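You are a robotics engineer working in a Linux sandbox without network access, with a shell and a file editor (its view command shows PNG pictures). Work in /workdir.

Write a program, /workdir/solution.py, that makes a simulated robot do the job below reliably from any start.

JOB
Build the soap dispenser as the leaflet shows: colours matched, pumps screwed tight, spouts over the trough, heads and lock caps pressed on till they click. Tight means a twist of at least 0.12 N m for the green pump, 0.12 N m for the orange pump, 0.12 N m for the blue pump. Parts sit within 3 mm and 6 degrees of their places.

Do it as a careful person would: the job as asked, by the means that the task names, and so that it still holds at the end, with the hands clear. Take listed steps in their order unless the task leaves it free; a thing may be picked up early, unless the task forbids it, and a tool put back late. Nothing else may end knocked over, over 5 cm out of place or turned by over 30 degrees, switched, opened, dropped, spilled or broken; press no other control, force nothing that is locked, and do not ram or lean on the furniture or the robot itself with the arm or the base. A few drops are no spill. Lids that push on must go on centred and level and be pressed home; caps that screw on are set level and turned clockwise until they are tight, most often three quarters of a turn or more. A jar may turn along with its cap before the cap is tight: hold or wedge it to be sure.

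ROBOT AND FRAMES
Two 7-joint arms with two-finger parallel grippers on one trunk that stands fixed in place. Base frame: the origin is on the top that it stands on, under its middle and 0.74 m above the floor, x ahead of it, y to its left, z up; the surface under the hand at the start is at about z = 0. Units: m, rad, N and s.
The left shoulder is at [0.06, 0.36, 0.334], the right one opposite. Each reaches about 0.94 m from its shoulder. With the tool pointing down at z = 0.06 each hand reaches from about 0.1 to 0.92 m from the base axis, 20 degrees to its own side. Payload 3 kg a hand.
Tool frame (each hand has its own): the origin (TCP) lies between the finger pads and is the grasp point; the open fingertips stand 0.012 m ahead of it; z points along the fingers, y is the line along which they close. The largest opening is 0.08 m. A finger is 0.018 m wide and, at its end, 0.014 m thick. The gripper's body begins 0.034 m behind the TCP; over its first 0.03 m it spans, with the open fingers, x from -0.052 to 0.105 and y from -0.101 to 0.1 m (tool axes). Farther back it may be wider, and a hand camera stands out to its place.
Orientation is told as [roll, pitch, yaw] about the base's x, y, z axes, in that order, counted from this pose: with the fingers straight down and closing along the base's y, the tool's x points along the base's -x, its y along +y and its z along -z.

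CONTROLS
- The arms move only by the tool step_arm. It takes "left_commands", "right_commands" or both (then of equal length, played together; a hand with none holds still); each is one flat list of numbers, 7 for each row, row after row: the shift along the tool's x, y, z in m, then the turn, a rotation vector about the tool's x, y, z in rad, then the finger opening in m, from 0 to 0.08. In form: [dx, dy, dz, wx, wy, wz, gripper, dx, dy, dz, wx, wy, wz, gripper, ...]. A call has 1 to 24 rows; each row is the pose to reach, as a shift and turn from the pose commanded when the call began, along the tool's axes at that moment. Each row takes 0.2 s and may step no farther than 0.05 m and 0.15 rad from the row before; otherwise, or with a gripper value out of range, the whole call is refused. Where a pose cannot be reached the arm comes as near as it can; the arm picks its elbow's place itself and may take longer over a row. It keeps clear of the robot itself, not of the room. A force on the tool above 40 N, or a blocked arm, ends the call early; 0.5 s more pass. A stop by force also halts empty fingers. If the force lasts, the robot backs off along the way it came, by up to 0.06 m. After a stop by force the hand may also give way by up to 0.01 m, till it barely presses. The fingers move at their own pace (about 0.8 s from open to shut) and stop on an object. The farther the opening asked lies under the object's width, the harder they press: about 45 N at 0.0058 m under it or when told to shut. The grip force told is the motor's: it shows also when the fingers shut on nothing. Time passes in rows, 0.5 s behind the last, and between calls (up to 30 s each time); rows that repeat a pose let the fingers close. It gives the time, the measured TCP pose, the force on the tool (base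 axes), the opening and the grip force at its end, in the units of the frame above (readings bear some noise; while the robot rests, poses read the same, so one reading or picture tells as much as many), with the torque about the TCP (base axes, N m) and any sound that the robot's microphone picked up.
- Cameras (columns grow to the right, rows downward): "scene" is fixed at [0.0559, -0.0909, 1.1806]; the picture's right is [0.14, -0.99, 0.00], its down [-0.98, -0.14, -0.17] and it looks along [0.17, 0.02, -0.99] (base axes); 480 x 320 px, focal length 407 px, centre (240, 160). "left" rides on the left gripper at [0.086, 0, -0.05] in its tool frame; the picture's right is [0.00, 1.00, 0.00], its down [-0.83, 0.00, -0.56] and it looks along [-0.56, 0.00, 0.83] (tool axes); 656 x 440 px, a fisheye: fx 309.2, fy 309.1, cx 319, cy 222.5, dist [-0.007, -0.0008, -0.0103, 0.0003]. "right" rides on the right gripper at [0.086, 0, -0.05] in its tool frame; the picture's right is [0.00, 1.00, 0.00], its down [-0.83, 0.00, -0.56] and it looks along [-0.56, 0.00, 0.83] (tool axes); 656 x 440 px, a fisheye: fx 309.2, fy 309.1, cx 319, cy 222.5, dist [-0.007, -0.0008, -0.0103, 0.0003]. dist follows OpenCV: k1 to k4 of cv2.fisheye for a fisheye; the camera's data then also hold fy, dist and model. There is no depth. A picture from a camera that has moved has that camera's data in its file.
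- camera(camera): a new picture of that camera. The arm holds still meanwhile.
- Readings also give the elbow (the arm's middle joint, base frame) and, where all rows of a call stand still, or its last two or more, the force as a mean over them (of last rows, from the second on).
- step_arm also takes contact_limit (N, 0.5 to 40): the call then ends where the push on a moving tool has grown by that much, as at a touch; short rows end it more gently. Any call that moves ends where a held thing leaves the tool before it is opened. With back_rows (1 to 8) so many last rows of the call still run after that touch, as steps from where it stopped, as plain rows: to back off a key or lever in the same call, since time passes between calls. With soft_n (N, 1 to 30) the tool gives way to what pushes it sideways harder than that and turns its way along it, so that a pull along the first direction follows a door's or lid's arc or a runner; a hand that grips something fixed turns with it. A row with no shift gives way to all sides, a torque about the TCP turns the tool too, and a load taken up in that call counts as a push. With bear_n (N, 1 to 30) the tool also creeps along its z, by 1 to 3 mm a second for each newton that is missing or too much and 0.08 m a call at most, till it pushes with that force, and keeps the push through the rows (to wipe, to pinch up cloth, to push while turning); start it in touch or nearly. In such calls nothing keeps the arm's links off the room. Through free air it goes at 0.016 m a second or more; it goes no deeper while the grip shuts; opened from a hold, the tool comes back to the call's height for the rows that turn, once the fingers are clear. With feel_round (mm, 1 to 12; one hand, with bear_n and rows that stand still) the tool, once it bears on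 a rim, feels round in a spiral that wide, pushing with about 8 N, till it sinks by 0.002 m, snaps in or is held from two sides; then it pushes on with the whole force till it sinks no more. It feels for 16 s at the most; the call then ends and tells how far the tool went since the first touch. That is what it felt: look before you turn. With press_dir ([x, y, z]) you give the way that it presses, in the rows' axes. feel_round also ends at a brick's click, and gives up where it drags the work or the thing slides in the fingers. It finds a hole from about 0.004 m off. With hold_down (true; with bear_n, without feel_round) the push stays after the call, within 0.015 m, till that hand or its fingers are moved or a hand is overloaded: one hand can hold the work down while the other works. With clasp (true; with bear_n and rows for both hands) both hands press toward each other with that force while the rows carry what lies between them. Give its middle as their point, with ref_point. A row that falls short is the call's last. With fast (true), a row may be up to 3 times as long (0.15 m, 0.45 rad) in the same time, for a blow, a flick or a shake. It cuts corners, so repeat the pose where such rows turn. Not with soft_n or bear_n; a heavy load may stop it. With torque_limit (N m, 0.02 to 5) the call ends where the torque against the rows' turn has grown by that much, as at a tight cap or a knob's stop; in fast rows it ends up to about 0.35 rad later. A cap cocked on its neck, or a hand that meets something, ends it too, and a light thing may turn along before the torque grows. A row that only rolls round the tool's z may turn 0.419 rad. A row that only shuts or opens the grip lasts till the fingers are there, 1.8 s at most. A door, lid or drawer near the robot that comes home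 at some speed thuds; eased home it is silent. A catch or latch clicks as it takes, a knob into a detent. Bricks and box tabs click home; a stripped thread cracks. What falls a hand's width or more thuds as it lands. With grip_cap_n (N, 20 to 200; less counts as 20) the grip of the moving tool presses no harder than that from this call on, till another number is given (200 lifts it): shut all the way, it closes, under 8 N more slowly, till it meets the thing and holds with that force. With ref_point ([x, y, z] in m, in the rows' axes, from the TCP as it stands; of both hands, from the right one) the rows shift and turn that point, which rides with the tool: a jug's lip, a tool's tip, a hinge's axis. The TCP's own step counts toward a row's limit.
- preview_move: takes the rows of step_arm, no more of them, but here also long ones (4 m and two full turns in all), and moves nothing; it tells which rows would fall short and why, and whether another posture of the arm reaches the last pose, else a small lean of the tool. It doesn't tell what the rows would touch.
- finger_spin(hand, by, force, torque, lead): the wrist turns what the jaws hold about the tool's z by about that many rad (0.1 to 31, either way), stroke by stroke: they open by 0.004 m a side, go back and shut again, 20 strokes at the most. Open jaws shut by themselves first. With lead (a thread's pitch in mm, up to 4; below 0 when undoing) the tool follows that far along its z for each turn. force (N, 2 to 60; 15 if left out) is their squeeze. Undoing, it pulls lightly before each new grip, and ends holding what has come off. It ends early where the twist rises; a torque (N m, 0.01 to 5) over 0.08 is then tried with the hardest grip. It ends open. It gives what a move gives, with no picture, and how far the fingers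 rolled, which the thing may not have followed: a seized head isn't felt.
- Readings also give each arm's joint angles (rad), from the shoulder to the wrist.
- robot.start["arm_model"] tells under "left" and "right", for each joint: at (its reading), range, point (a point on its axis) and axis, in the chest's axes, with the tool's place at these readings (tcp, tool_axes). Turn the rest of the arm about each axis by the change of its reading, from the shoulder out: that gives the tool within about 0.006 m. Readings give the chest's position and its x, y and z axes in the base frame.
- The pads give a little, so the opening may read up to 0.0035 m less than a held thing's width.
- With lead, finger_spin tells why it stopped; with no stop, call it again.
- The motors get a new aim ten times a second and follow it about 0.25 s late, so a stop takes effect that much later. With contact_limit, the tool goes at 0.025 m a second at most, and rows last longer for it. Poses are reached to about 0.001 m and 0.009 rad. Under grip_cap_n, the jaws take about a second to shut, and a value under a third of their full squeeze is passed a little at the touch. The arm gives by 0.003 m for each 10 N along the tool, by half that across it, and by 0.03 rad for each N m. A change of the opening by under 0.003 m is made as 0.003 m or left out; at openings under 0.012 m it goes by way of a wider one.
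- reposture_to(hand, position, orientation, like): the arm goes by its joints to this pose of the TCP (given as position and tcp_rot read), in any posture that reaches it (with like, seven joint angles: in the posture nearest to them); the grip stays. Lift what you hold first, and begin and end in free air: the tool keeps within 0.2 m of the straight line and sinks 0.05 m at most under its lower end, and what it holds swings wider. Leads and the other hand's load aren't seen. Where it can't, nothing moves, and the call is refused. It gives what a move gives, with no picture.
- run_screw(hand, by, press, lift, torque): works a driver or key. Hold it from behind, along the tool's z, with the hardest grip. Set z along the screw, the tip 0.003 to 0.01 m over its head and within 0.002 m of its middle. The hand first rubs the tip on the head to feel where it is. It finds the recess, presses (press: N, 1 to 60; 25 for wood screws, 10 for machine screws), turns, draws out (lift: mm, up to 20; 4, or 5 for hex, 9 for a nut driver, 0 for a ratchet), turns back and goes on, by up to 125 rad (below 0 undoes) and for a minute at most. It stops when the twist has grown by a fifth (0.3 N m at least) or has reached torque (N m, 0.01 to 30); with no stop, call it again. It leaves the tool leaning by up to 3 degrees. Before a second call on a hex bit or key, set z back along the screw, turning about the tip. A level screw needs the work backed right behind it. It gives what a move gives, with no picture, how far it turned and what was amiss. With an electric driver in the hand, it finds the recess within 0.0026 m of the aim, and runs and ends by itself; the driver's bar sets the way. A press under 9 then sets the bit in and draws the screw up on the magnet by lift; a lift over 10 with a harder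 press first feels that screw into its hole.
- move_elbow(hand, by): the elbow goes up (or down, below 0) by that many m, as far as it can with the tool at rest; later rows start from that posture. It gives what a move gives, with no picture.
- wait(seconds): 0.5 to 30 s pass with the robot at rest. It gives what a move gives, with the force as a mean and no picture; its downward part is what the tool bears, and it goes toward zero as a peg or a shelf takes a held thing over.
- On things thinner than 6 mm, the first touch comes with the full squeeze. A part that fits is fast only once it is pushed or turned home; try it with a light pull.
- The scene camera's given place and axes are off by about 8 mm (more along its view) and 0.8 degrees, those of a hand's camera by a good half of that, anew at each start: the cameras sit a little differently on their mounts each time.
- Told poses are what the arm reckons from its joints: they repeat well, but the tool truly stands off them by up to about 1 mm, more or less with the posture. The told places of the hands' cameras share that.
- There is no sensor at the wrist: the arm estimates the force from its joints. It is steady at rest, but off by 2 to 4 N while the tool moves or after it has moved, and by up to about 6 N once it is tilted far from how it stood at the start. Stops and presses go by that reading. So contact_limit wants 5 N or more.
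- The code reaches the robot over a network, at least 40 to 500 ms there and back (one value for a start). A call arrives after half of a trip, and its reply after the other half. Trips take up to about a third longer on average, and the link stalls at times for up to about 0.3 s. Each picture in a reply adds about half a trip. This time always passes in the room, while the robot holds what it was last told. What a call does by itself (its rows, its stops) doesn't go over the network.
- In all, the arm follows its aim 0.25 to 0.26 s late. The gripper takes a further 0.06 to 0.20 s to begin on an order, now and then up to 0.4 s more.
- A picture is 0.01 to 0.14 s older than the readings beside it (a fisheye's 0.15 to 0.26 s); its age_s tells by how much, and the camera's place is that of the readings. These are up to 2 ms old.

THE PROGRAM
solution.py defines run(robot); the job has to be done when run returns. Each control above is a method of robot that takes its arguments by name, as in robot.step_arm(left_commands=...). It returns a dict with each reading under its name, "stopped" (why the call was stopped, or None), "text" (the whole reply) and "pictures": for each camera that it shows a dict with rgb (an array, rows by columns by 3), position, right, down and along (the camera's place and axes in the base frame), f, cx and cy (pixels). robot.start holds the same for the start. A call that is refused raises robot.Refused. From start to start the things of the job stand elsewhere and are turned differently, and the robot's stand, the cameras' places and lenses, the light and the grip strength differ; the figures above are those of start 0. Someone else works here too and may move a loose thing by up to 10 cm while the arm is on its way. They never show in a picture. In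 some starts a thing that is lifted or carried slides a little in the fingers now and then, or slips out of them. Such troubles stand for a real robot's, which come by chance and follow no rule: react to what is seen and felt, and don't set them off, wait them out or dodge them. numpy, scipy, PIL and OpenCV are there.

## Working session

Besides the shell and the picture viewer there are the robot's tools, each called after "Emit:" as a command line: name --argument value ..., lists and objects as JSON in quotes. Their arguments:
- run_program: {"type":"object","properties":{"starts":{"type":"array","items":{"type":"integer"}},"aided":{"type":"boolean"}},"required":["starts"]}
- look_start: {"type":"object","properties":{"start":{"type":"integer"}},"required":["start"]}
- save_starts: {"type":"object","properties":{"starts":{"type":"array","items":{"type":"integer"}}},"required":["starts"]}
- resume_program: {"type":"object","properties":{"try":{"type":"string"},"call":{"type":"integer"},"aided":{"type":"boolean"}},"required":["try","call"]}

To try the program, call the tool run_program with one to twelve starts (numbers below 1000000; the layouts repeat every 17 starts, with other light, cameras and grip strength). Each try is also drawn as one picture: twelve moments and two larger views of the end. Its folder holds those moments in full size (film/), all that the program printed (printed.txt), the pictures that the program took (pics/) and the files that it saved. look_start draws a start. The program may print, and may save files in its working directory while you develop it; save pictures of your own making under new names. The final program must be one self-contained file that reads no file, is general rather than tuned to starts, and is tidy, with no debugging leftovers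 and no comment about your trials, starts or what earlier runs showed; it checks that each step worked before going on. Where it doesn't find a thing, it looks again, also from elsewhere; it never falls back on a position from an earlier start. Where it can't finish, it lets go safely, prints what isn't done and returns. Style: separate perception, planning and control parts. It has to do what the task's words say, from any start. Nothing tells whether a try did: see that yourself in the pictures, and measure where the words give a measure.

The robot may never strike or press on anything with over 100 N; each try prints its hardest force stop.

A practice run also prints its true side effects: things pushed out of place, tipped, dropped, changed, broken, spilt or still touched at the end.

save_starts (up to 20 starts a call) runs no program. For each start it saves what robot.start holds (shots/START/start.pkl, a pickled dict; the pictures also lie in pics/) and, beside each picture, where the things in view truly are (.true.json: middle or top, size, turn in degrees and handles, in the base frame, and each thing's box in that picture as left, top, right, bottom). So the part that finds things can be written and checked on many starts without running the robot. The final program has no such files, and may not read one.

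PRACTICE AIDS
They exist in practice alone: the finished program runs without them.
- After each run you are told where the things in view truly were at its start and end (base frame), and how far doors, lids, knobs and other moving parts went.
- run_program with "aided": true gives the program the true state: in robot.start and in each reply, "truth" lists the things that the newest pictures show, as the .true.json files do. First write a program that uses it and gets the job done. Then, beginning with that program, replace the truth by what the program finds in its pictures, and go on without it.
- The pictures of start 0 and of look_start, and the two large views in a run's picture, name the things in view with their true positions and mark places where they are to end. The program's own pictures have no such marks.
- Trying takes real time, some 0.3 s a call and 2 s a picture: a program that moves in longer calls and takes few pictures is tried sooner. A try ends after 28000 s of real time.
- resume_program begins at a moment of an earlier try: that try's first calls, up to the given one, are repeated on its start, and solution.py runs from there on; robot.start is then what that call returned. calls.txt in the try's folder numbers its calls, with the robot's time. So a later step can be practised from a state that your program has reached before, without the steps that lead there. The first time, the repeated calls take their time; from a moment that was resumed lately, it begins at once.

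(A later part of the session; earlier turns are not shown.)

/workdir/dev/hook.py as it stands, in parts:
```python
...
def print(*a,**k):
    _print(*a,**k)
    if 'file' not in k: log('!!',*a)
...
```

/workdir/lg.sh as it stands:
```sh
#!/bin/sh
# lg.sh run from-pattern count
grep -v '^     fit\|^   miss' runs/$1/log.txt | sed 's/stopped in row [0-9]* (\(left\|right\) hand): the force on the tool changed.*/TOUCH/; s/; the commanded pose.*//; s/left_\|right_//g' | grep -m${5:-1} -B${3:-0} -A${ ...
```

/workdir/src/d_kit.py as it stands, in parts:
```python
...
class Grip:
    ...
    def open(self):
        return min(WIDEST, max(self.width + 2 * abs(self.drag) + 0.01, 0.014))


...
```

```bash
cd /workdir && W=420 ./lg.sh 049_start123 "arm finds no free path" 1 26 1; grep -n "passed its limit" -B8 -A5 runs/049_start115/log.txt | grep -v "fit v" | cut -c1-170
```

```text
     t=1375.2 z=63.5 F=[-0.3 -0.7 -0.6] Tz=0.00 w=0.0217  out of reach
!! green pump head: the right arm finds no free path
== t=1375.2 recover True
   REFUSED right from [0.953, -0.478, -0.133, -2.875, -2.199, 3.334, -2.629] to [1.227, -0.309, -0.288, -2.71, -1.458, 3.024, -2.402] other [-0.0, -0.55, 0.0, -1.75, 0.0, 1.2, 0.79] it found no way there; nothing moved
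   seek True [333.8 -118.7 0.0|0.0 0.0 87.5] T[-1.4, 0.7, 0.5] yaw-0.5 tilt0/0
   hand v147 before T[0.7, 0.8, -0.1] yaw1.0 tilt0/0 after T[0.7, 0.8, -0.1] yaw1.0 tilt0/0 d=[-0.0 -0.0 -0.0|0.0 0.0 -0.0]
   hand v148 before T[1.1, 0.4, -0.9] yaw1.0 tilt0/0 after T[1.0, 0.4, -0.9] yaw0.6 tilt0/0 d=[0.0 -0.0 0.0|-0.0 0.0 0.4]
     t=1411.2 z=20.2 F=[ 0.8 -0.5  2.4] Tz=0.00 w=0.0217  TOUCH
       green pump head True T[0.7, 1.3, 0.0] yaw1.4 tilt0/0
locate 4 14 doubt [] moved []
   recovered t=1469.8 cpu=194
== t=1469.8 cpu=195 take green pump head right grip#12 0.6+0.2+0.2 
       green pump head True T[1.1, 1.5, 0.0] yaw0.5 tilt0/0
       green pump head True T[1.1, -0.6, -8.0] yaw-0.0 tilt0/0
   took False w=0.0333
== t=1490.0 cpu=196 take green pump head right grip#12 0.6+0.2+0.2 
       green pump head True T[1.3, -0.3, -8.0] yaw-0.6 tilt0/0
       green pump head True T[1.1, 1.4, 0.0] yaw0.8 tilt0/0
   took False w=0.0328
== t=1502.7 cpu=198 take green pump head right grip#12 0.6+0.2+0.2 
       green pump head True T[1.0, 1.0, 0.0] yaw-0.3 tilt0/0
       green pump head True T[0.9, 0.9, 0.0] yaw-0.3 tilt0/0
   took True w=0.0221
   hand v170 before T[0.1, 0.4, 0.5] yaw-0.1 tilt0/0 after T[0.1, 0.4, 0.5] yaw-0.0 tilt0/0 d=[-0.0 0.0 -0.0|0.0 -0.0 -0.1]
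       stand True T[-0.9, 1.2, 0.5] yaw0.0 tilt0/0
   hand v171 before T[-0.1, 0.5, 0.5] yaw-0.0 tilt0/0 after T[-0.1, 0.5, 0.5] yaw0.1 tilt0/0 d=[-0.0 0.0 -0.0|0.0 -0.0 -0.1]
       stand True T[-0.7, 1.5, 0.5] yaw0.0 tilt0/0
       green pump True T[-0.8, 0.4, 0.3] yaw0.0 tilt0/0
357-== t=1252.6 cpu=272 take lock bar left grip#187 6.1+0.5+0.4 RELAY [580.0 472.5 0.0|0.0 0.0 180.0]
360-       lock bar True T[-0.3, -2.0, 3.0] yaw0.1 tilt2/0
364-       lock bar True T[-0.0, -1.4, 3.0] yaw0.1 tilt2/0
365:     t=1294.0 z=16.8 F=[0.4 0.5 1.2] Tz=0.10 w=0.054  stopped in row 5 (left hand): the force on the tool passed its limit at 40 N (the readings are from after the st
366-   took True w=0.039
367-     t=1300.9 z=170.2 F=[-1.3 -0.6  0.4] Tz=0.00 w=0.0  stopped (left hand): the held thing left the tool; the commanded pose is now the measured one
368-!! lock bar: the lock bar has slipped out of the fingers
369-== t=1300.9 recover True
370-   ** v174 lock bar [0.387 0.276 0.006] -> [0.604 0.496 0.003] yaw 108.0->171.0 tilt 0
```

View /workdir/runs/049_start115/film.png

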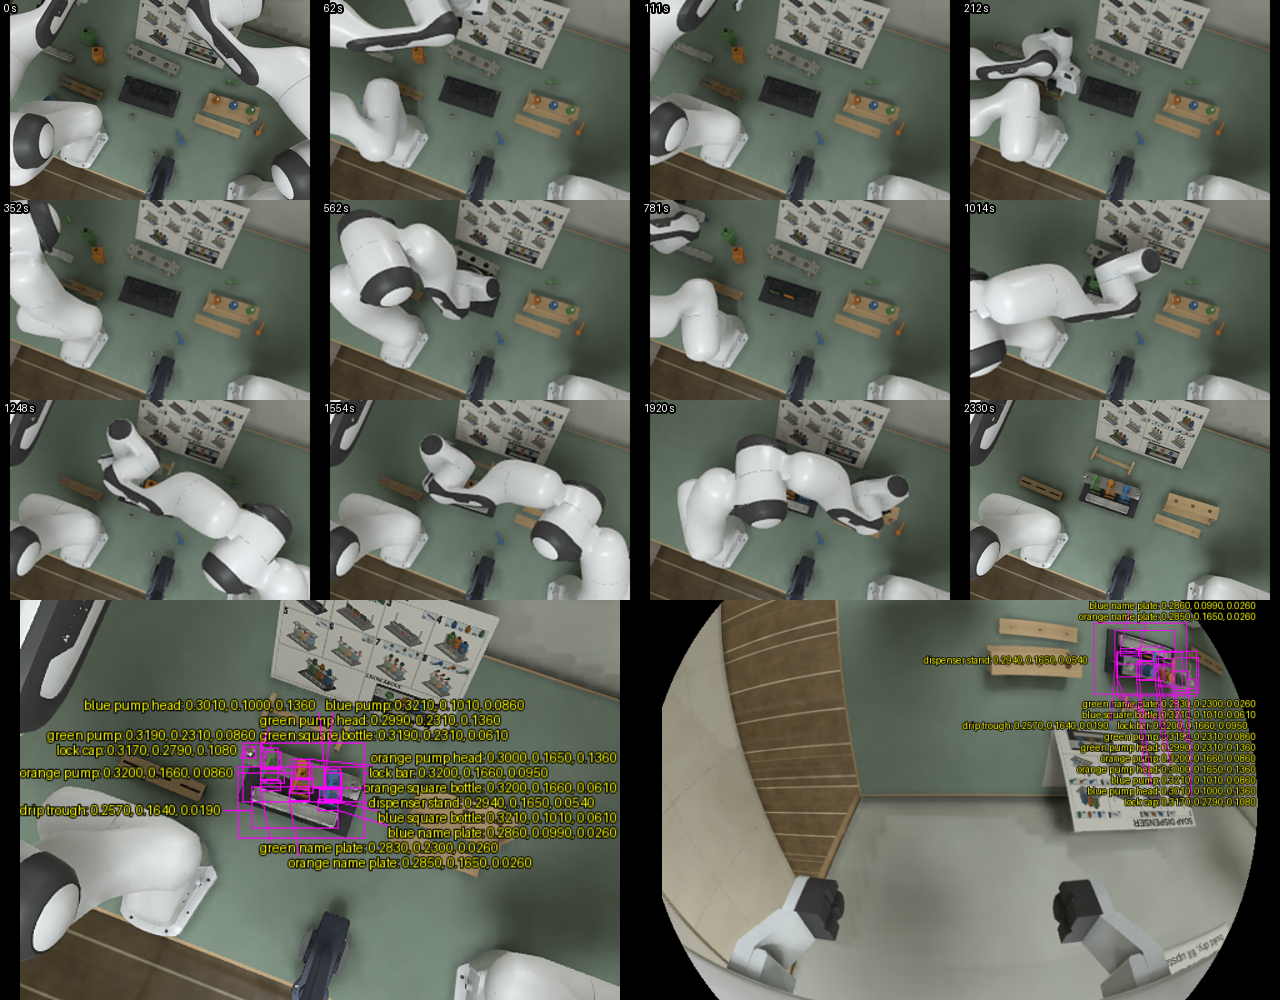

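```bash
cd /workdir && cat src/a_geom.py src/b_shape.py src/c_arm.py
```

```text
"""Builds the three-bottle soap dispenser of the leaflet with two arms and their hand cameras.

Parts of the program: geometry, shapes of the kit, perception, planning, control, and the job itself.
All lengths are in metres, all poses are 4 x 4 matrices in the base frame unless said otherwise.
"""
import copy
import functools
import itertools
import math
from dataclasses import dataclass, field, replace

import cv2
import numpy as np
from scipy import ndimage
from scipy.sparse import csgraph
from scipy.spatial.transform import Rotation

HANDS = ("left", "right")
OTHER = {"left": "right", "right": "left"}
COLOURS = ("green", "orange", "blue")
MM = 0.001
RANDOM = np.random.default_rng(0)


# ======================================================================================
# Geometry
# ======================================================================================

def pose(shift=(0, 0, 0), turn=(0, 0, 0)):
    """Pose from a shift and a rotation vector."""
    matrix = np.eye(4)
    matrix[:3, :3] = cv2.Rodrigues(np.array(turn, float))[0]
    matrix[:3, 3] = shift
    return matrix


def planar(x=0.0, y=0.0, z=0.0, yaw=0.0):
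    return pose((x, y, z), (0, 0, yaw))


def inverse(matrix):
    result = np.eye(4)
    result[:3, :3] = matrix[:3, :3].T
    result[:3, 3] = -matrix[:3, :3].T @ matrix[:3, 3]
    return result


def apply(matrix, points):
    return np.asarray(points) @ matrix[:3, :3].T + matrix[:3, 3]


def shifted(matrix, shift):
    result = matrix.copy()
    result[:3, 3] += shift
    return result


def raised(matrix, height):
    return shifted(matrix, (0, 0, height))


def turn_of(matrix):
    return Rotation.from_matrix(matrix[:3, :3]).as_rotvec()


def yaw_of(matrix):
    return math.atan2(matrix[1, 0], matrix[0, 0])


def tilt_of(matrix):
    return math.acos(min(1.0, matrix[2, 2]))


def wrap(angle, period=2 * math.pi):
    return (angle + period / 2) % period - period / 2


def distance(a, b):
    return float(np.linalg.norm(a[:3, 3] - b[:3, 3]))


def angle_between(a, b):
    return math.acos(max(-1.0, min(1.0, (np.sum(a[:3, :3] * b[:3, :3]) - 1) / 2)))


def between(a, b, shares):
    """The poses that lie the given shares of the straight way from a to b."""
    turn, shift = turn_of(inverse(a) @ b), b[:3, 3] - a[:3, 3]
    return [shifted(a @ pose(turn=share * turn), share * shift) for share in shares]


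def spread(x=0.0, y=0.0, z=0.0, roll=0.0, pitch=0.0, yaw=0.0):
    """How far a pose may be off, in millimetres and degrees."""
    return np.r_[MM * np.array([x, y, z]), np.radians([roll, pitch, yaw])]


def unit(vectors):
    return vectors / (np.linalg.norm(vectors, axis=-1, keepdims=True) + 1e-12)


TOOL_DOWN = pose(turn=(0, math.pi, 0))


class Boxes:
    """A batch of oriented boxes."""

    def __init__(self, poses, halves):
        self.poses = np.asarray(poses, float)
        self.halves = np.broadcast_to(halves, self.poses.shape[:-2] + (3,))

    @classmethod
    def spanning(cls, spans):
        """Boxes along the axes, each given by its ranges in x, y and z."""
        spans = np.array(spans, float).reshape(-1, 3, 2)
        poses = np.tile(np.eye(4), (len(spans), 1, 1))
        poses[:, :3, 3] = spans.mean(2)
        return cls(poses, np.ptp(spans, axis=2) / 2)

    @classmethod
    def joined(cls, batches):
        return cls(np.concatenate([batch.poses for batch in batches]),
                   np.concatenate([batch.halves for batch in batches]))

    def __getitem__(self, index):
        return Boxes(self.poses[index], self.halves[index])

    def at(self, poses):
        """The boxes carried to a pose, or to each of many."""
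        return Boxes(poses[..., None, :, :] @ self.poses, self.halves)

    def grown(self, margin):
        return Boxes(self.poses, self.halves + margin)

    def corners(self):
        local = np.array(list(itertools.product((-1, 1), repeat=3))) * self.halves[:, None]
        return local @ self.poses[:, :3, :3].swapaxes(1, 2) + self.poses[:, None, :3, 3]

    def bounds(self):
        reach = (np.abs(self.poses[..., :3, :3]) @ self.halves[..., None])[..., 0]
        return self.poses[..., :3, 3] - reach, self.poses[..., :3, 3] + reach

    def gaps_to_points(self, points):
        """Distance of each point from each box; the boxes are on the last axis."""
        local = (points[..., None, :, :] - self.poses[..., None, :3, 3]) @ self.poses[..., :3, :3]
        return np.linalg.norm(np.maximum(np.abs(local) - self.halves[..., None, :], 0), axis=-1).swapaxes(-1, -2)

    def gaps_to(self, others, enough):
        """Least gap between each of these boxes and the others, by separating axes; capped at enough."""
        mine = Boxes(self.poses.reshape(-1, 4, 4), self.halves.reshape(-1, 3))
        (low, high), (other_low, other_high) = mine.bounds(), others.bounds()
        near = np.flatnonzero(np.all((other_low < high.max(0) + enough) & (other_high > low.min(0) - enough), 1))
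        i, j = np.nonzero(np.all((other_low[near] < high[:, None] + enough)
                                 & (other_high[near] > low[:, None] - enough), 2))
        a, b = mine[i], others[near[j]]
        axes_a, axes_b = a.poses[:, :3, :3], b.poses[:, :3, :3]
        crossed = np.cross(axes_a[..., None], axes_b[:, :, None], axis=1).reshape(-1, 3, 9)
        axes = unit(np.concatenate([axes_a, axes_b, crossed], 2).swapaxes(1, 2))
        apart = (np.abs(axes @ (b.poses[:, :3, 3:] - a.poses[:, :3, 3:]))
                 - np.abs(axes @ axes_a) @ a.halves[..., None] - np.abs(axes @ axes_b) @ b.halves[..., None])[..., 0]
        gaps = np.full(len(low), enough, float)
        np.minimum.at(gaps, i, np.where(np.linalg.norm(axes, axis=2) > 0.5, apart, -1).max(1, initial=-1))
        return gaps.reshape(self.poses.shape[:-2])

    def depths(self, eye, rays):
        """How far each ray runs from the eye to the first box, and whether it comes in through a top face."""
        axes = self.poses[:, :3, :3]
        start = np.einsum("bij,bi->bj", axes, eye - self.poses[:, :3, 3])[:, :, None]
        pace = 1 / (axes.swapaxes(1, 2) @ rays.T + 1e-12)
        middle, half = -start * pace, self.halves[:, :, None] * np.abs(pace)
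        enter = middle - half
        near = enter.max(1)
        return near, (middle + half).min(1), enter[:, 2] >= near


class Shape:
    """A rigid thing of boxes and upright cylinders, with the edges that show in a picture. Built in millimetres."""

    def __init__(self, spacing=2.0):
        self.spacing = spacing * MM
        self.spans = []
        self.cylinders = []
        self.holes = []
        self.plain = []
        self.points = np.zeros((0, 3))
        self.tangents = np.zeros((0, 3))

    def _add(self, points, tangents):
        self.points = np.vstack([self.points, points])
        self.tangents = np.vstack([self.tangents, tangents])

    def line(self, a, b):
        a, b = MM * np.array(a), MM * np.array(b)
        count = max(3, round(np.linalg.norm(b - a) / self.spacing))
        share = (np.arange(count)[:, None] + 1) / (count + 1)
        self._add(a + share * (b - a), np.tile(unit(b - a), (count, 1)))

    def circle(self, x, y, z, radius):
        count = max(16, round(2 * math.pi * radius * MM / self.spacing))
        angles = np.arange(count) * 2 * math.pi / count
        cos, sin, zero = np.cos(angles), np.sin(angles), np.zeros(count)
        self._add(MM * np.c_[x + radius * cos, y + radius * sin, zero + z], np.c_[-sin, cos, zero])

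    def rectangle(self, x, y, z, length, width):
        corners = [(x + i * length / 2, y + j * width / 2, z) for i, j in ((1, 1), (-1, 1), (-1, -1), (1, -1))]
        for a, b in zip(corners, corners[1:] + corners[:1]):
            self.line(a, b)
        return corners

    def solid(self, x, y, low, high, length, width):
        self.spans.append(MM * np.array([(x - length / 2, x + length / 2), (y - width / 2, y + width / 2), (low, high)]))
        return self

    def box(self, x, y, low, high, length, width):
        for a, b in zip(self.rectangle(x, y, low, length, width), self.rectangle(x, y, high, length, width)):
            self.line(a, b)
        return self.solid(x, y, low, high, length, width)

    def frame(self, x, y, low, high, length, width, wall):
        """Four walls round an opening of the given length and width."""
        for side in (-1, 1):
            self.solid(x + side * (length + wall) / 2, y, low, high, wall, width + 2 * wall)
            self.solid(x, y + side * (width + wall) / 2, low, high, length, wall)
        self.rectangle(x, y, high, length, width)
        self.rectangle(x, y, high, length + 2 * wall, width + 2 * wall)
        return self

    def cylinder(self, x, y, low, high, radius, foot=True, plain=False):
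        """An upright cylinder; a plain one does not have the colour of the thing."""
        self.cylinders.append(MM * np.array([x, y, radius, low, high]))
        self.plain.append(plain)
        for z in (low, high)[not foot:]:
            self.circle(x, y, z, radius)
        return self

    def hole(self, x, y, low, high, radius):
        self.holes.append(MM * np.array([x, y, radius, low]))
        self.circle(x, y, high, radius)
        return self

    def socket(self, radius):
        """The dark mouth of a hole in the middle of the underside."""
        return self.cylinder(0, 0, -0.02, 0, radius, foot=False, plain=True)

    def boxes(self):
        return Boxes.spanning(self.spans)

    def hull(self):
        """Boxes that cover the whole thing."""
        return Boxes.spanning(self.spans + [((x - r, x + r), (y - r, y + r), (low, high))
                                            for x, y, r, low, high in self.cylinders])

    def outline(self):
        """One box round the whole thing."""
        low, high = self.hull.bounds()
        return Boxes.spanning(np.c_[low.min(0), high.max(0)])

    def edges(self, eye):
        """Edge points and their tangents as seen from eye, the flanks of the cylinders included."""
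        points, tangents = [self.points], [self.tangents]
        for x, y, radius, low, high in self.cylinders:
            away = math.hypot(eye[0] - x, eye[1] - y)
            if away > 1.3 * radius:
                count = max(1, round((high - low) / self.spacing))
                heights = low + (np.arange(count) + 0.5) * (high - low) / count
                for side in (-1, 1):
                    angle = math.atan2(eye[1] - y, eye[0] - x) + side * math.acos(radius / away)
                    foot = (x + radius * math.cos(angle), y + radius * math.sin(angle))
                    points.append(np.c_[np.tile(foot, (count, 1)), heights])
                    tangents.append(np.tile((0.0, 0.0, 1.0), (count, 1)))
        return np.vstack(points), np.vstack(tangents)

    def cast(self, eye, rays):
        """Depth of the first surface that each ray meets, whether it faces up and whether it has the thing's colour."""
        def within_circle(x, y, radius):
            dx, dy = eye[0] - x, eye[1] - y
            a = rays[:, 0] ** 2 + rays[:, 1] ** 2 + 1e-12
            b = dx * rays[:, 0] + dy * rays[:, 1]
            square = b * b - a * (dx * dx + dy * dy - radius * radius)
            root = np.sqrt(np.maximum(square, 0))
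            return np.where(square > 0, (-b - root) / a, np.inf), np.where(square > 0, (-b + root) / a, -np.inf)

        def at_height(z):
            return (z - eye[2]) / (rays[:, 2] + 1e-12)

        crossings = [self.boxes.depths(eye, rays)]
        for x, y, radius, low, high in self.cylinders:
            enter, leave = within_circle(x, y, radius)
            first, last = np.sort([at_height(low), at_height(high)], axis=0)
            crossings.append((np.maximum(enter, first), np.minimum(leave, last), first >= enter))
        near, far, on_top = (np.vstack(column) for column in zip(*crossings))
        for x, y, radius, low in self.holes:
            enter, leave = within_circle(x, y, radius)
            leave = np.minimum(leave, np.where(at_height(low) > 0, at_height(low), np.inf))
            inside = (enter < near) & (near < leave)
            near, on_top = np.where(inside, leave, near), on_top & ~inside
        near = np.where((near < far) & (near > 0), near, np.inf)
        first, each = near.argmin(0), np.arange(len(rays))
        hit = np.isfinite(near[first, each])
        return near[first, each], hit & on_top[first, each], hit & ~np.array([False] * len(self.spans) + self.plain)[first]
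# ======================================================================================
# Arm kinematics
# ======================================================================================

class Arm:
    """Kinematics of one seven-joint arm. Postures are arrays whose last axis holds the joint angles."""

    OFFSETS = (0, 0, 0, 0.0825, -0.0825, 0, 0.088)
    LENGTHS = (0.333, 0, 0.316, 0, 0.384, 0, 0)
    TWISTS = (0, -1, 1, 1, -1, 1, 1)
    READING_RANGE = np.array([(-2.862, -1.728, -2.862, 0.105, -2.862, -0.576, -3.647),
                              (2.862, 1.728, 2.862, 3.037, 2.862, 3.124, 2.077)])
    TOOL = planar(z=0.207, yaw=0.75 * math.pi)
    ZERO = np.array([0, 0, 0, 0, 0, math.pi, math.pi / 4])

    def __init__(self, hand):
        self.hand = hand
        self.side = 1 if hand == "left" else -1
        self.base = planar(0.06, 0.36 * self.side, 0.001)
        self.signs = np.array([-self.side, 1, -self.side, -1, -self.side, -1, -self.side])
        self.low, self.high = np.sort(self.from_readings(self.READING_RANGE), axis=0)
        self.links = [pose((a, 0, 0), (twist * math.pi / 2, 0, 0)) @ planar(z=d)
                      for a, d, twist in zip(self.OFFSETS, self.LENGTHS, self.TWISTS)]

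    def from_readings(self, readings):
        return self.signs * readings + self.ZERO

    def to_readings(self, posture):
        return self.signs * (posture - self.ZERO)

    def _joint(self, index, angles):
        turn = np.zeros(np.shape(angles) + (4, 4))
        turn[..., 0, 0] = turn[..., 1, 1] = np.cos(angles)
        turn[..., 1, 0] = np.sin(angles)
        turn[..., 0, 1] = -turn[..., 1, 0]
        turn[..., 2, 2] = turn[..., 3, 3] = 1
        return self.links[index] @ turn

    def frames(self, postures):
        """Poses of the base, the seven links and the tool."""
        frames = [np.broadcast_to(self.base, postures.shape[:-1] + (4, 4))]
        for index in range(7):
            frames.append(frames[-1] @ self._joint(index, postures[..., index]))
        return np.stack(frames + [frames[-1] @ self.TOOL], -3)

    def tool(self, postures):
        return self.frames(postures)[..., -1, :, :]

    def slack(self, postures):
        """Distance of the joints from their nearest limit."""
        return np.minimum(postures - self.low, self.high - postures).min(-1)

    def postures(self, tool, samples=120):
        """A spread of all postures that reach the tool pose, in closed form for each angle of the last joint."""
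        q7 = np.linspace(self.low[6], self.high[6], samples)
        wrist = inverse(self.base) @ tool @ inverse(self.TOOL) @ np.linalg.inv(self._joint(6, q7))
        shoulder = np.einsum("nij,ni->nj", wrist[:, :3, :3], (0, 0, self.LENGTHS[0]) - wrist[:, :3, 3])
        offset, upper, lower = self.OFFSETS[3], self.LENGTHS[2], self.LENGTHS[4]
        a, b = math.hypot(upper, offset), math.hypot(lower, offset)
        with np.errstate(invalid="ignore"):
            q4 = (np.arccos((a * a + b * b - np.sum(shoulder ** 2, 1)) / (2 * a * b)) - math.pi
                  - math.atan2(offset, upper) - math.atan2(offset, lower))
            across = offset - offset * np.cos(q4) - upper * np.sin(q4)
            along = -lower + offset * np.sin(q4) - upper * np.cos(q4)
            spread = np.arccos(along / np.hypot(shoulder[:, 0], shoulder[:, 1]))
        found = []
        for sign in (-1, 1):
            q6 = (np.arctan2(shoulder[:, 0], shoulder[:, 1]) + sign * spread) % (2 * math.pi)
            forward = shoulder[:, 0] * np.cos(q6) - shoulder[:, 1] * np.sin(q6)
            q5 = np.arctan2(shoulder[:, 2] / across, forward / across)
            forearm = self._joint(3, q4) @ self._joint(4, q5) @ self._joint(5, q6)
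            turn = wrist[:, :3, :3] @ forearm[:, :3, :3].transpose(0, 2, 1)
            for flip in (-1, 1):
                q1 = np.arctan2(flip * turn[:, 1, 2], flip * turn[:, 0, 2])
                q2 = flip * np.arccos(np.clip(turn[:, 2, 2], -1, 1))
                q3 = np.arctan2(flip * turn[:, 2, 1], -flip * turn[:, 2, 0])
                found.append(np.c_[q1, q2, q3, q4, q5, q6, q7])
        found = np.vstack(found)
        return found[self.slack(found) > 0]

    def jacobian(self, frames):
        axes, points = frames[..., 1:8, :3, 2], frames[..., 1:8, :3, 3]
        swing = np.cross(axes, frames[..., 8:, :3, 3] - points)
        return np.concatenate([swing, axes], -1).swapaxes(-1, -2)

    def agility(self, frames):
        """The Jacobian's least singular value. Where it is small, the force that the arm reckons is far off."""
        return np.linalg.svd(self.jacobian(frames), compute_uv=False)[..., -1]

    def follow(self, postures, tool):
        """The nearest postures that reach a tool pose close by, and which of them got there."""
        for _ in range(5):
            frames = self.frames(postures)
            now = frames[..., -1, :, :]
            error = np.concatenate([tool[:3, 3] - now[..., :3, 3],
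                                    np.cross(now[..., :3, :3], tool[:3, :3], axis=-2).sum(-1) / 2], -1)
            if np.abs(error).max() < 1e-5:
                break
            jacobian = self.jacobian(frames)
            square = jacobian @ jacobian.swapaxes(-1, -2) + 1e-5 * np.eye(6)
            postures = postures + (jacobian.swapaxes(-1, -2) @ np.linalg.solve(square, error[..., None]))[..., 0]
        return postures, np.abs(error).max(-1) < 1e-3


ARMS = {hand: Arm(hand) for hand in HANDS}
```

```bash
cd /workdir && cat > unused.py <<'EOF'
import ast,re,glob,collections
src=''.join(open(f).read()+'\n\n' for f in sorted(glob.glob('src/*.py'))); T=ast.parse(src)
uses=collections.Counter()
for n in ast.walk(T):
    if isinstance(n,ast.Name) and isinstance(n.ctx,ast.Load): uses[n.id]+=1
    if isinstance(n,ast.Attribute) and isinstance(n.ctx,ast.Load): uses[n.attr]+=1
for n in ast.walk(T):
    names=[]
    if isinstance(n,(ast.FunctionDef,ast.ClassDef)): names=[n.name]
    if isinstance(n,ast.Name) and isinstance(n.ctx,ast.Store): names=[n.id]
    if isinstance(n,ast.Attribute) and isinstance(n.ctx,ast.Store): names=[n.attr]
    if isinstance(n,ast.alias): names=[(n.asname or n.name).split('.')[0]]
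    for k in names:
        if not uses[k] and not k.startswith('__') and k!='_': print('unused',k,n.lineno)
for f in ast.walk(T):
    if isinstance(f,ast.FunctionDef):
        loads={n.id for n in ast.walk(f) if isinstance(n,ast.Name) and isinstance(n.ctx,ast.Load)}
        for k in {n.id for n in ast.walk(f) if isinstance(n,ast.Name) and isinstance(n.ctx,ast.Store)}|{a.arg for a in f.args.args}:
            if k not in loads and k not in('_','self'): print('local',f.name,k)
import builtins
defs={n.name for n in ast.walk(T) if isinstance(n,(ast.FunctionDef,ast.ClassDef))}|{n.id for n in ast.walk(T) if isinstance(n,ast.Name) and isinstance(n.ctx,ast.Store)}|{a.arg for a in ast.walk(T) if isinstance(a,ast.arg)}|{(n.asname or n.name).split('.')[0] for n in ast.walk(T) if isinstance(n,ast.alias)}|{n.name for n in ast.walk(T) if isinstance(n,ast.ExceptHandler)}
print('undefined',{n.id for n in ast.walk(T) if isinstance(n,ast.Name)}-defs-set(dir(builtins)))
L=[len(l) for l in src.split('\n')]; print({k:sum(x>k for x in L) for k in(100,110,120,125,130,135)},len(L))
EOF
python unused.py
```

```text
unused wrap 74
unused run 2950
undefined set()
{100: 348, 110: 216, 120: 74, 125: 35, 130: 17, 135: 6} 2959
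```

```bash
cd /workdir && awk 'length>120{print FILENAME":"FNR":"$0}' src/*.py | sed 's/^src\///; s/_[a-z]*\.py//'
```

```text
b:107:        self.spans.append(MM * np.array([(x - length / 2, x + length / 2), (y - width / 2, y + width / 2), (low, high)]))
b:199:        return near[first, each], hit & on_top[first, each], hit & ~np.array([False] * len(self.spans) + self.plain)[first]
d:15:CAMERA_BODY = Boxes.spanning(MM * np.array([((-26, 8.6), (-17, 17), (-25.5, -2))])).at(pose((0.086, 0, -0.05), (0, -0.594, 0)))
d:22:    return Boxes.spanning([((-half * MM, half * MM), (side * (opening / 2 + inner * MM), side * (opening / 2 + outer * MM)),
d:57:                 width * MM, cost + 1.5 * abs(tilt), drag * MM) for x in xs for drag in drags for yaw in yaws for tilt in tilts]
d:62:    return [grip for tilt in tilts for grip in grips(tips, width, [yaw + 180 * (tilt < 0)], cost, [aside], y, tilts=np.radians([tilt]))]
d:76:    """Grips on a plate that may lie flat, reaching just past its middle: across its length, or rolled, across its height."""
d:145:FETCHING = [grip for x, z, rolls in ((0, 16, [0]), (0, 7, [0]), (0, 26, [0]), (0, 16.3, [90]), (13, 16.3, [90]), (-13, 16.3, [90]))
d:146:            for tilts, cost in (([90, -90], ROUGH), ([70, -70, 110, -110], ROUGH + 0.5)) for grip in edge_grips(cost, tilts, x, z, rolls)]
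d:147:PLATE = Kind("name plate", Shape(1.5).box(0, 0, 0.3, 32.3, 43.4, 4), entry=0.0107, fall=0.004, give=(3, 0, 3), lift=0.008,
d:149:             pinches=((1, 4, (-17, 0, 5), (17, 0, 28)), (0, 44, (0, 0, 5), (0, 0, 28)), (2, 32, (-17, 0, 16.3), (17, 0, 16.3))),
d:150:             grips=grips(17.5, 4, [0]) + grips(22.8, 4, [0], 0.8) + grips(17.5, 4, [0], 1, xs=(-14, 14)) + grips(22.8, 44, [90], 2)
d:152:LOW_EDGE_GRIPS = grips(24, 44, [90], 2, tilts=np.radians([42, -42, 60, -60]))      # they reach a plate in front of a bottle
d:162:BOTTLE = Kind("bottle", Shape().box(0, 0, 0.7, 81.5, 44.6, 44.6).cylinder(0, 0, 81.5, 102, 11.6).hole(0, 0, 10, 102, 8.7),
d:166:              grips=grips(70, 46, [0]) + side_grips(68, 46, 0, tilts=(60, 75, 90)) + grips(85, 23.2, [0, 22, 45, 68], ROUGH))
d:169:           pinches=((1, 46, (-110, 0, 3), (110, 0, 4)), (2, 6, (25, -15, 3.3), (41, 15, 3.3)), (2, 6, (86, -15, 3.3), (102, 15, 3.3))),
d:170:           grips=grips(-5, 46, [0]) + grips(1, 46, [0], 0.8) + grips(-4, 46, [0], ROUGH, xs=(0, -45, 45), drags=(0, -13, 13))
d:174:CAP = Kind("lock cap", Shape(1.2).cylinder(0, 0, 0, 15.4, 9.45).cylinder(0, 0, 15.4, 19.1, 6.6, foot=False, plain=True).socket(3.7),
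d:184:            pinches=((1, 32, (0, 0, 4), (0, 0, 15)), (2, 19, (11, 0, 9.5), (13, 0, 9.5)), (1, 7, (0, 0, 29), (0, 0, 33)),
d:188:HEAD = Kind("pump head", Shape(1.5).cylinder(0, 0, 0, 14, 10.3).cylinder(0, 0, 14, 19.5, 11.5).box(0, -30.5, 13.2, 19.3, 6.6, 41)
d:192:            pinches=((0, 23, (0, 0, 4), (0, 0, 16)), (1, 62.5, (0, -19.75, 16), (0, -19.75, 17)), (0, 6.6, (0, -45, 16), (0, -20, 17)),
d:207:LEAFLET = Kind("leaflet", Shape(8.0).box(0, 153, -1, 0, 420, 306).solid(0, 158, -100, -8, 410, 286), turns=1, matte=False,
e:53:        self.hand = Boxes.joined([fingers(max(opening, 0.0085)).grown(1.5 * MM), PALM[:1]])     # leaves a slit to see a thin load
e:54:        self.loaded_hand = Boxes.joined([fingers(opening).grown(1.5 * MM), PALM[:1]] + ([load.grown(MM)] if load else []))
e:69:        return np.maximum(likeness(self.raw_tint.at(pixels) - self.camera.table_tint, name), 0.6 * self.glare.at(pixels))
e:93:        hidden |= np.any((along > radii) & (along < depth[:, None]) & (np.sum(centres ** 2, 1) - along ** 2 < radii ** 2), 1)
e:140:        depths, upward, coloured = np.swapaxes([shape.cast(eye, rays + side * pixel * across) for side in (1, -1)], 0, 1)
e:247:    group = [replace(thing, pose=place)] + [replace(rider, pose=place @ inverse(thing.pose) @ rider.pose) for rider in riders]
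e:276:    shades = np.median([view.image.at(view.project(apply(view.tool, points))) for view in views if view.camera is camera], 0)
e:294:        self.play = np.array([spread(6, 6, 0.5, 0.1, 0.1, 2)] * len(things) + [spread(8, 0.003, 8, 0.7, 0.7, 0.7)] * len(self.cameras))
e:303:            scan = EdgeScan(thing, thing.pose, view, [other for other in self.things + self.scenery if other is not thing], reach)
e:325:            step = inverse(place) @ fit(self.things[index], place, [view], spread(6, 6, 7, 0.7, 0.7, 1.5), self.scenery).pose
e:333:        """Lays the edges on those of the pictures, and gives the share that agree. The cameras keep their new mounts."""
f:78:            self.layers[height] = dict(zip(CLASSES, np.moveaxis(shown / (shown[..., :-1].sum(-1, keepdims=True) + 0.3), -1, 0)))
f:86:        for places, shares, low in ((xs, shown[:, abs(ys) < 0.5].mean(1), 0), (ys, shown[(xs > 0.1) & (xs < 0.7)].mean(0), -0.4)):
f:131:        views = [view for view in self.views if view.within(view.project(point))[0] and not view.hidden(point, self.known)[0]]
f:135:        return fit_resting(thing, place, self.nearest(place), shift, self.known, self.seated if thing.kind is STAND else ())
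f:149:        """The pose, turned any way, with the most of the thing's tint in it and the least beside it. Bred from random poses."""
f:159:        centres = origin + voxel * np.transpose(np.unravel_index(RANDOM.choice(len(odds), 12000, p=odds / odds.sum()), volume.shape))
f:161:                 * Rotation.from_rotvec(RANDOM.normal(size=(12000, 3)) * RANDOM.uniform(0, 1, (12000, 1)) * (1.6, 0.6, 0)))
f:207:    """How bright the underside of a cap or a head at the place is in its middle, against the ring round it. Near views count more."""
f:239:        return fit(thing, place, views, spread(shift, shift, shift, *turns), scenery, place @ thing.kind.shape.outline.poses[0])
f:258:        place = fit(world.leaflet, place, views, spread(shift, shift, 0.5, 0.3, 0.2, shift / 6), [], upright(place)).pose
f:294:    """The fit of a thing at its last known place, or for a plate in a slot of the holder; None if it has no such place."""
f:306:    """Where a thing is now: at its last known place, unless the views leave doubt and another place fits much better."""
f:336:        return carrier if carrier.kind.shape.outline.at(carrier.pose).gaps_to_points(part.pose[None, :3, 3]).min() < 5 * MM else None
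f:470:    found = fit(stand, stand.pose, [view], spread(1.5, 1.5, 1, 0.3, 0.3, 0.6), world.besides(stand, *riders), riders=riders)
f:500:    """How a seated plate leans or a head is swivelled, as a turn about the seat's axes. None if the views do not show it."""
g:24:ROBOT_FEET = Boxes.joined([ROBOT_FITTINGS, Boxes.spanning([((-0.03, 0.13), (side * 0.285, side * 0.435), (0, 0.1)) for side in (-1, 1)])])
g:80:        return self.gap(PALM, tools, 0.01).min() > PALM_GAP and self.gap(fingers(opening), tools, 0.003).min() > FINGER_GAP
g:93:        to_trunk = ball_gap(centres[..., WRIST_BALLS, :], BALL_RADII[WRIST_BALLS], centres[..., TRUNK_BALLS, :], BALL_RADII[TRUNK_BALLS])
g:103:        return 0.04 / slack + 1.2 * stretch ** 2 + 8 * fold + 0.08 * postures[..., 2] ** 2 + 0.08 * postures[..., 4] ** 2
g:138:        for steps in (np.linalg.pinv(jacobians, 0.03)[..., :3], np.linalg.pinv(jacobians[:, :3] * (np.arange(7) < 4), 0.03)):
g:164:            return (hand_rooms > hand_least).all(1) & (link_rooms > link_least).all(1) & (self.arm.agility(frames) > agility)
g:261:    reached = [(crowding[index] + course[0], index) for index in fitting for course in [space.course([working[index]], loaded)] if course]
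g:273:                course = space.gap(load, densely(tools[1:], 0.01)[1:], 0.003).min() > 0.001 and space.course(tools, loaded)
g:335:    """Grips from any side, on any two opposite faces, that have room where the part lies. Central and deep ones cost less."""
g:340:        tools = np.array([pose(point) @ across @ planar(yaw=math.pi * (index % 2)) @ pose(turn=(0, angle, 0)) @ planar(z=-back)
g:341:                          for index, (point, back, angle) in enumerate(zip(points, backs, RANDOM.uniform(0, 2 * math.pi, count)))])
g:375:        """The grips worth trying: the usual ones, or odd ones where those do not reach the seat; none if it is shut off."""
g:434:        if room[index] > 0.03 and all(distance(spots[index], spot) + 0.1 * angle_between(spots[index], spot) > 0.07 for spot in chosen):
g:485:            if any(way.take.cost < 2 and self.stands_up(way.hand, way.grip) for way in ways) or self.seating.cheapest(place):
g:502:        for way in easiest_takes(world, part, world.besides(part), 12, usable)[:5] if usable and relaying.seating.grips else ():
g:545:    neighbours = sorted((other for other in loose if near(other, cramped, 0.1)), key=lambda other: distance(other.pose, cramped.pose))
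g:575:    """How a hand works straight down on a seated part: the tool's poses from there upward, and its sweep to each side."""
g:590:            cost = course and course[0] + 2 * (sweeps[0] - sweep) - 100 * space.gap(fingers(opening), densely(tools), 0.008).min()
g:605:    return any(thing.kind.shape.cast(apply(inverse(thing.pose), eye), ray @ thing.pose[:3, :3])[0][0] < depth for thing in things)
g:617:        for yaw, pitch in itertools.product(np.radians(np.arange(-135, 181, 45) + RANDOM.uniform(-15, 15)), (0, DOWNWARD)):
i:94:        stations = [station for x in xs for y in ys for station in vantages(self.world, self.crew, (x, y, 0), (0.35,), 1)]
j:116:        """Picks the part up. Tells whether it did: one that is not quite where it was thought to be needs a new plan."""
j:208:        """A bar that slides on a bottle's neck rocks the bottle along. So it is lifted, and lowered anew a little aside."""
j:213:            aside, lifted = shifted(bottom, (radius * math.cos(angle), radius * math.sin(angle), 0)), raised(hand.aim, 0.004)
j:337:        """Turns what the hand grips; where it resists, in small steps. Tells whether the twist passes the limit and stays up.
j:375:                raise lost(part) if part.kind is PLATE and part.misses > 2 else Trouble("it is not made out in its seat")
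```

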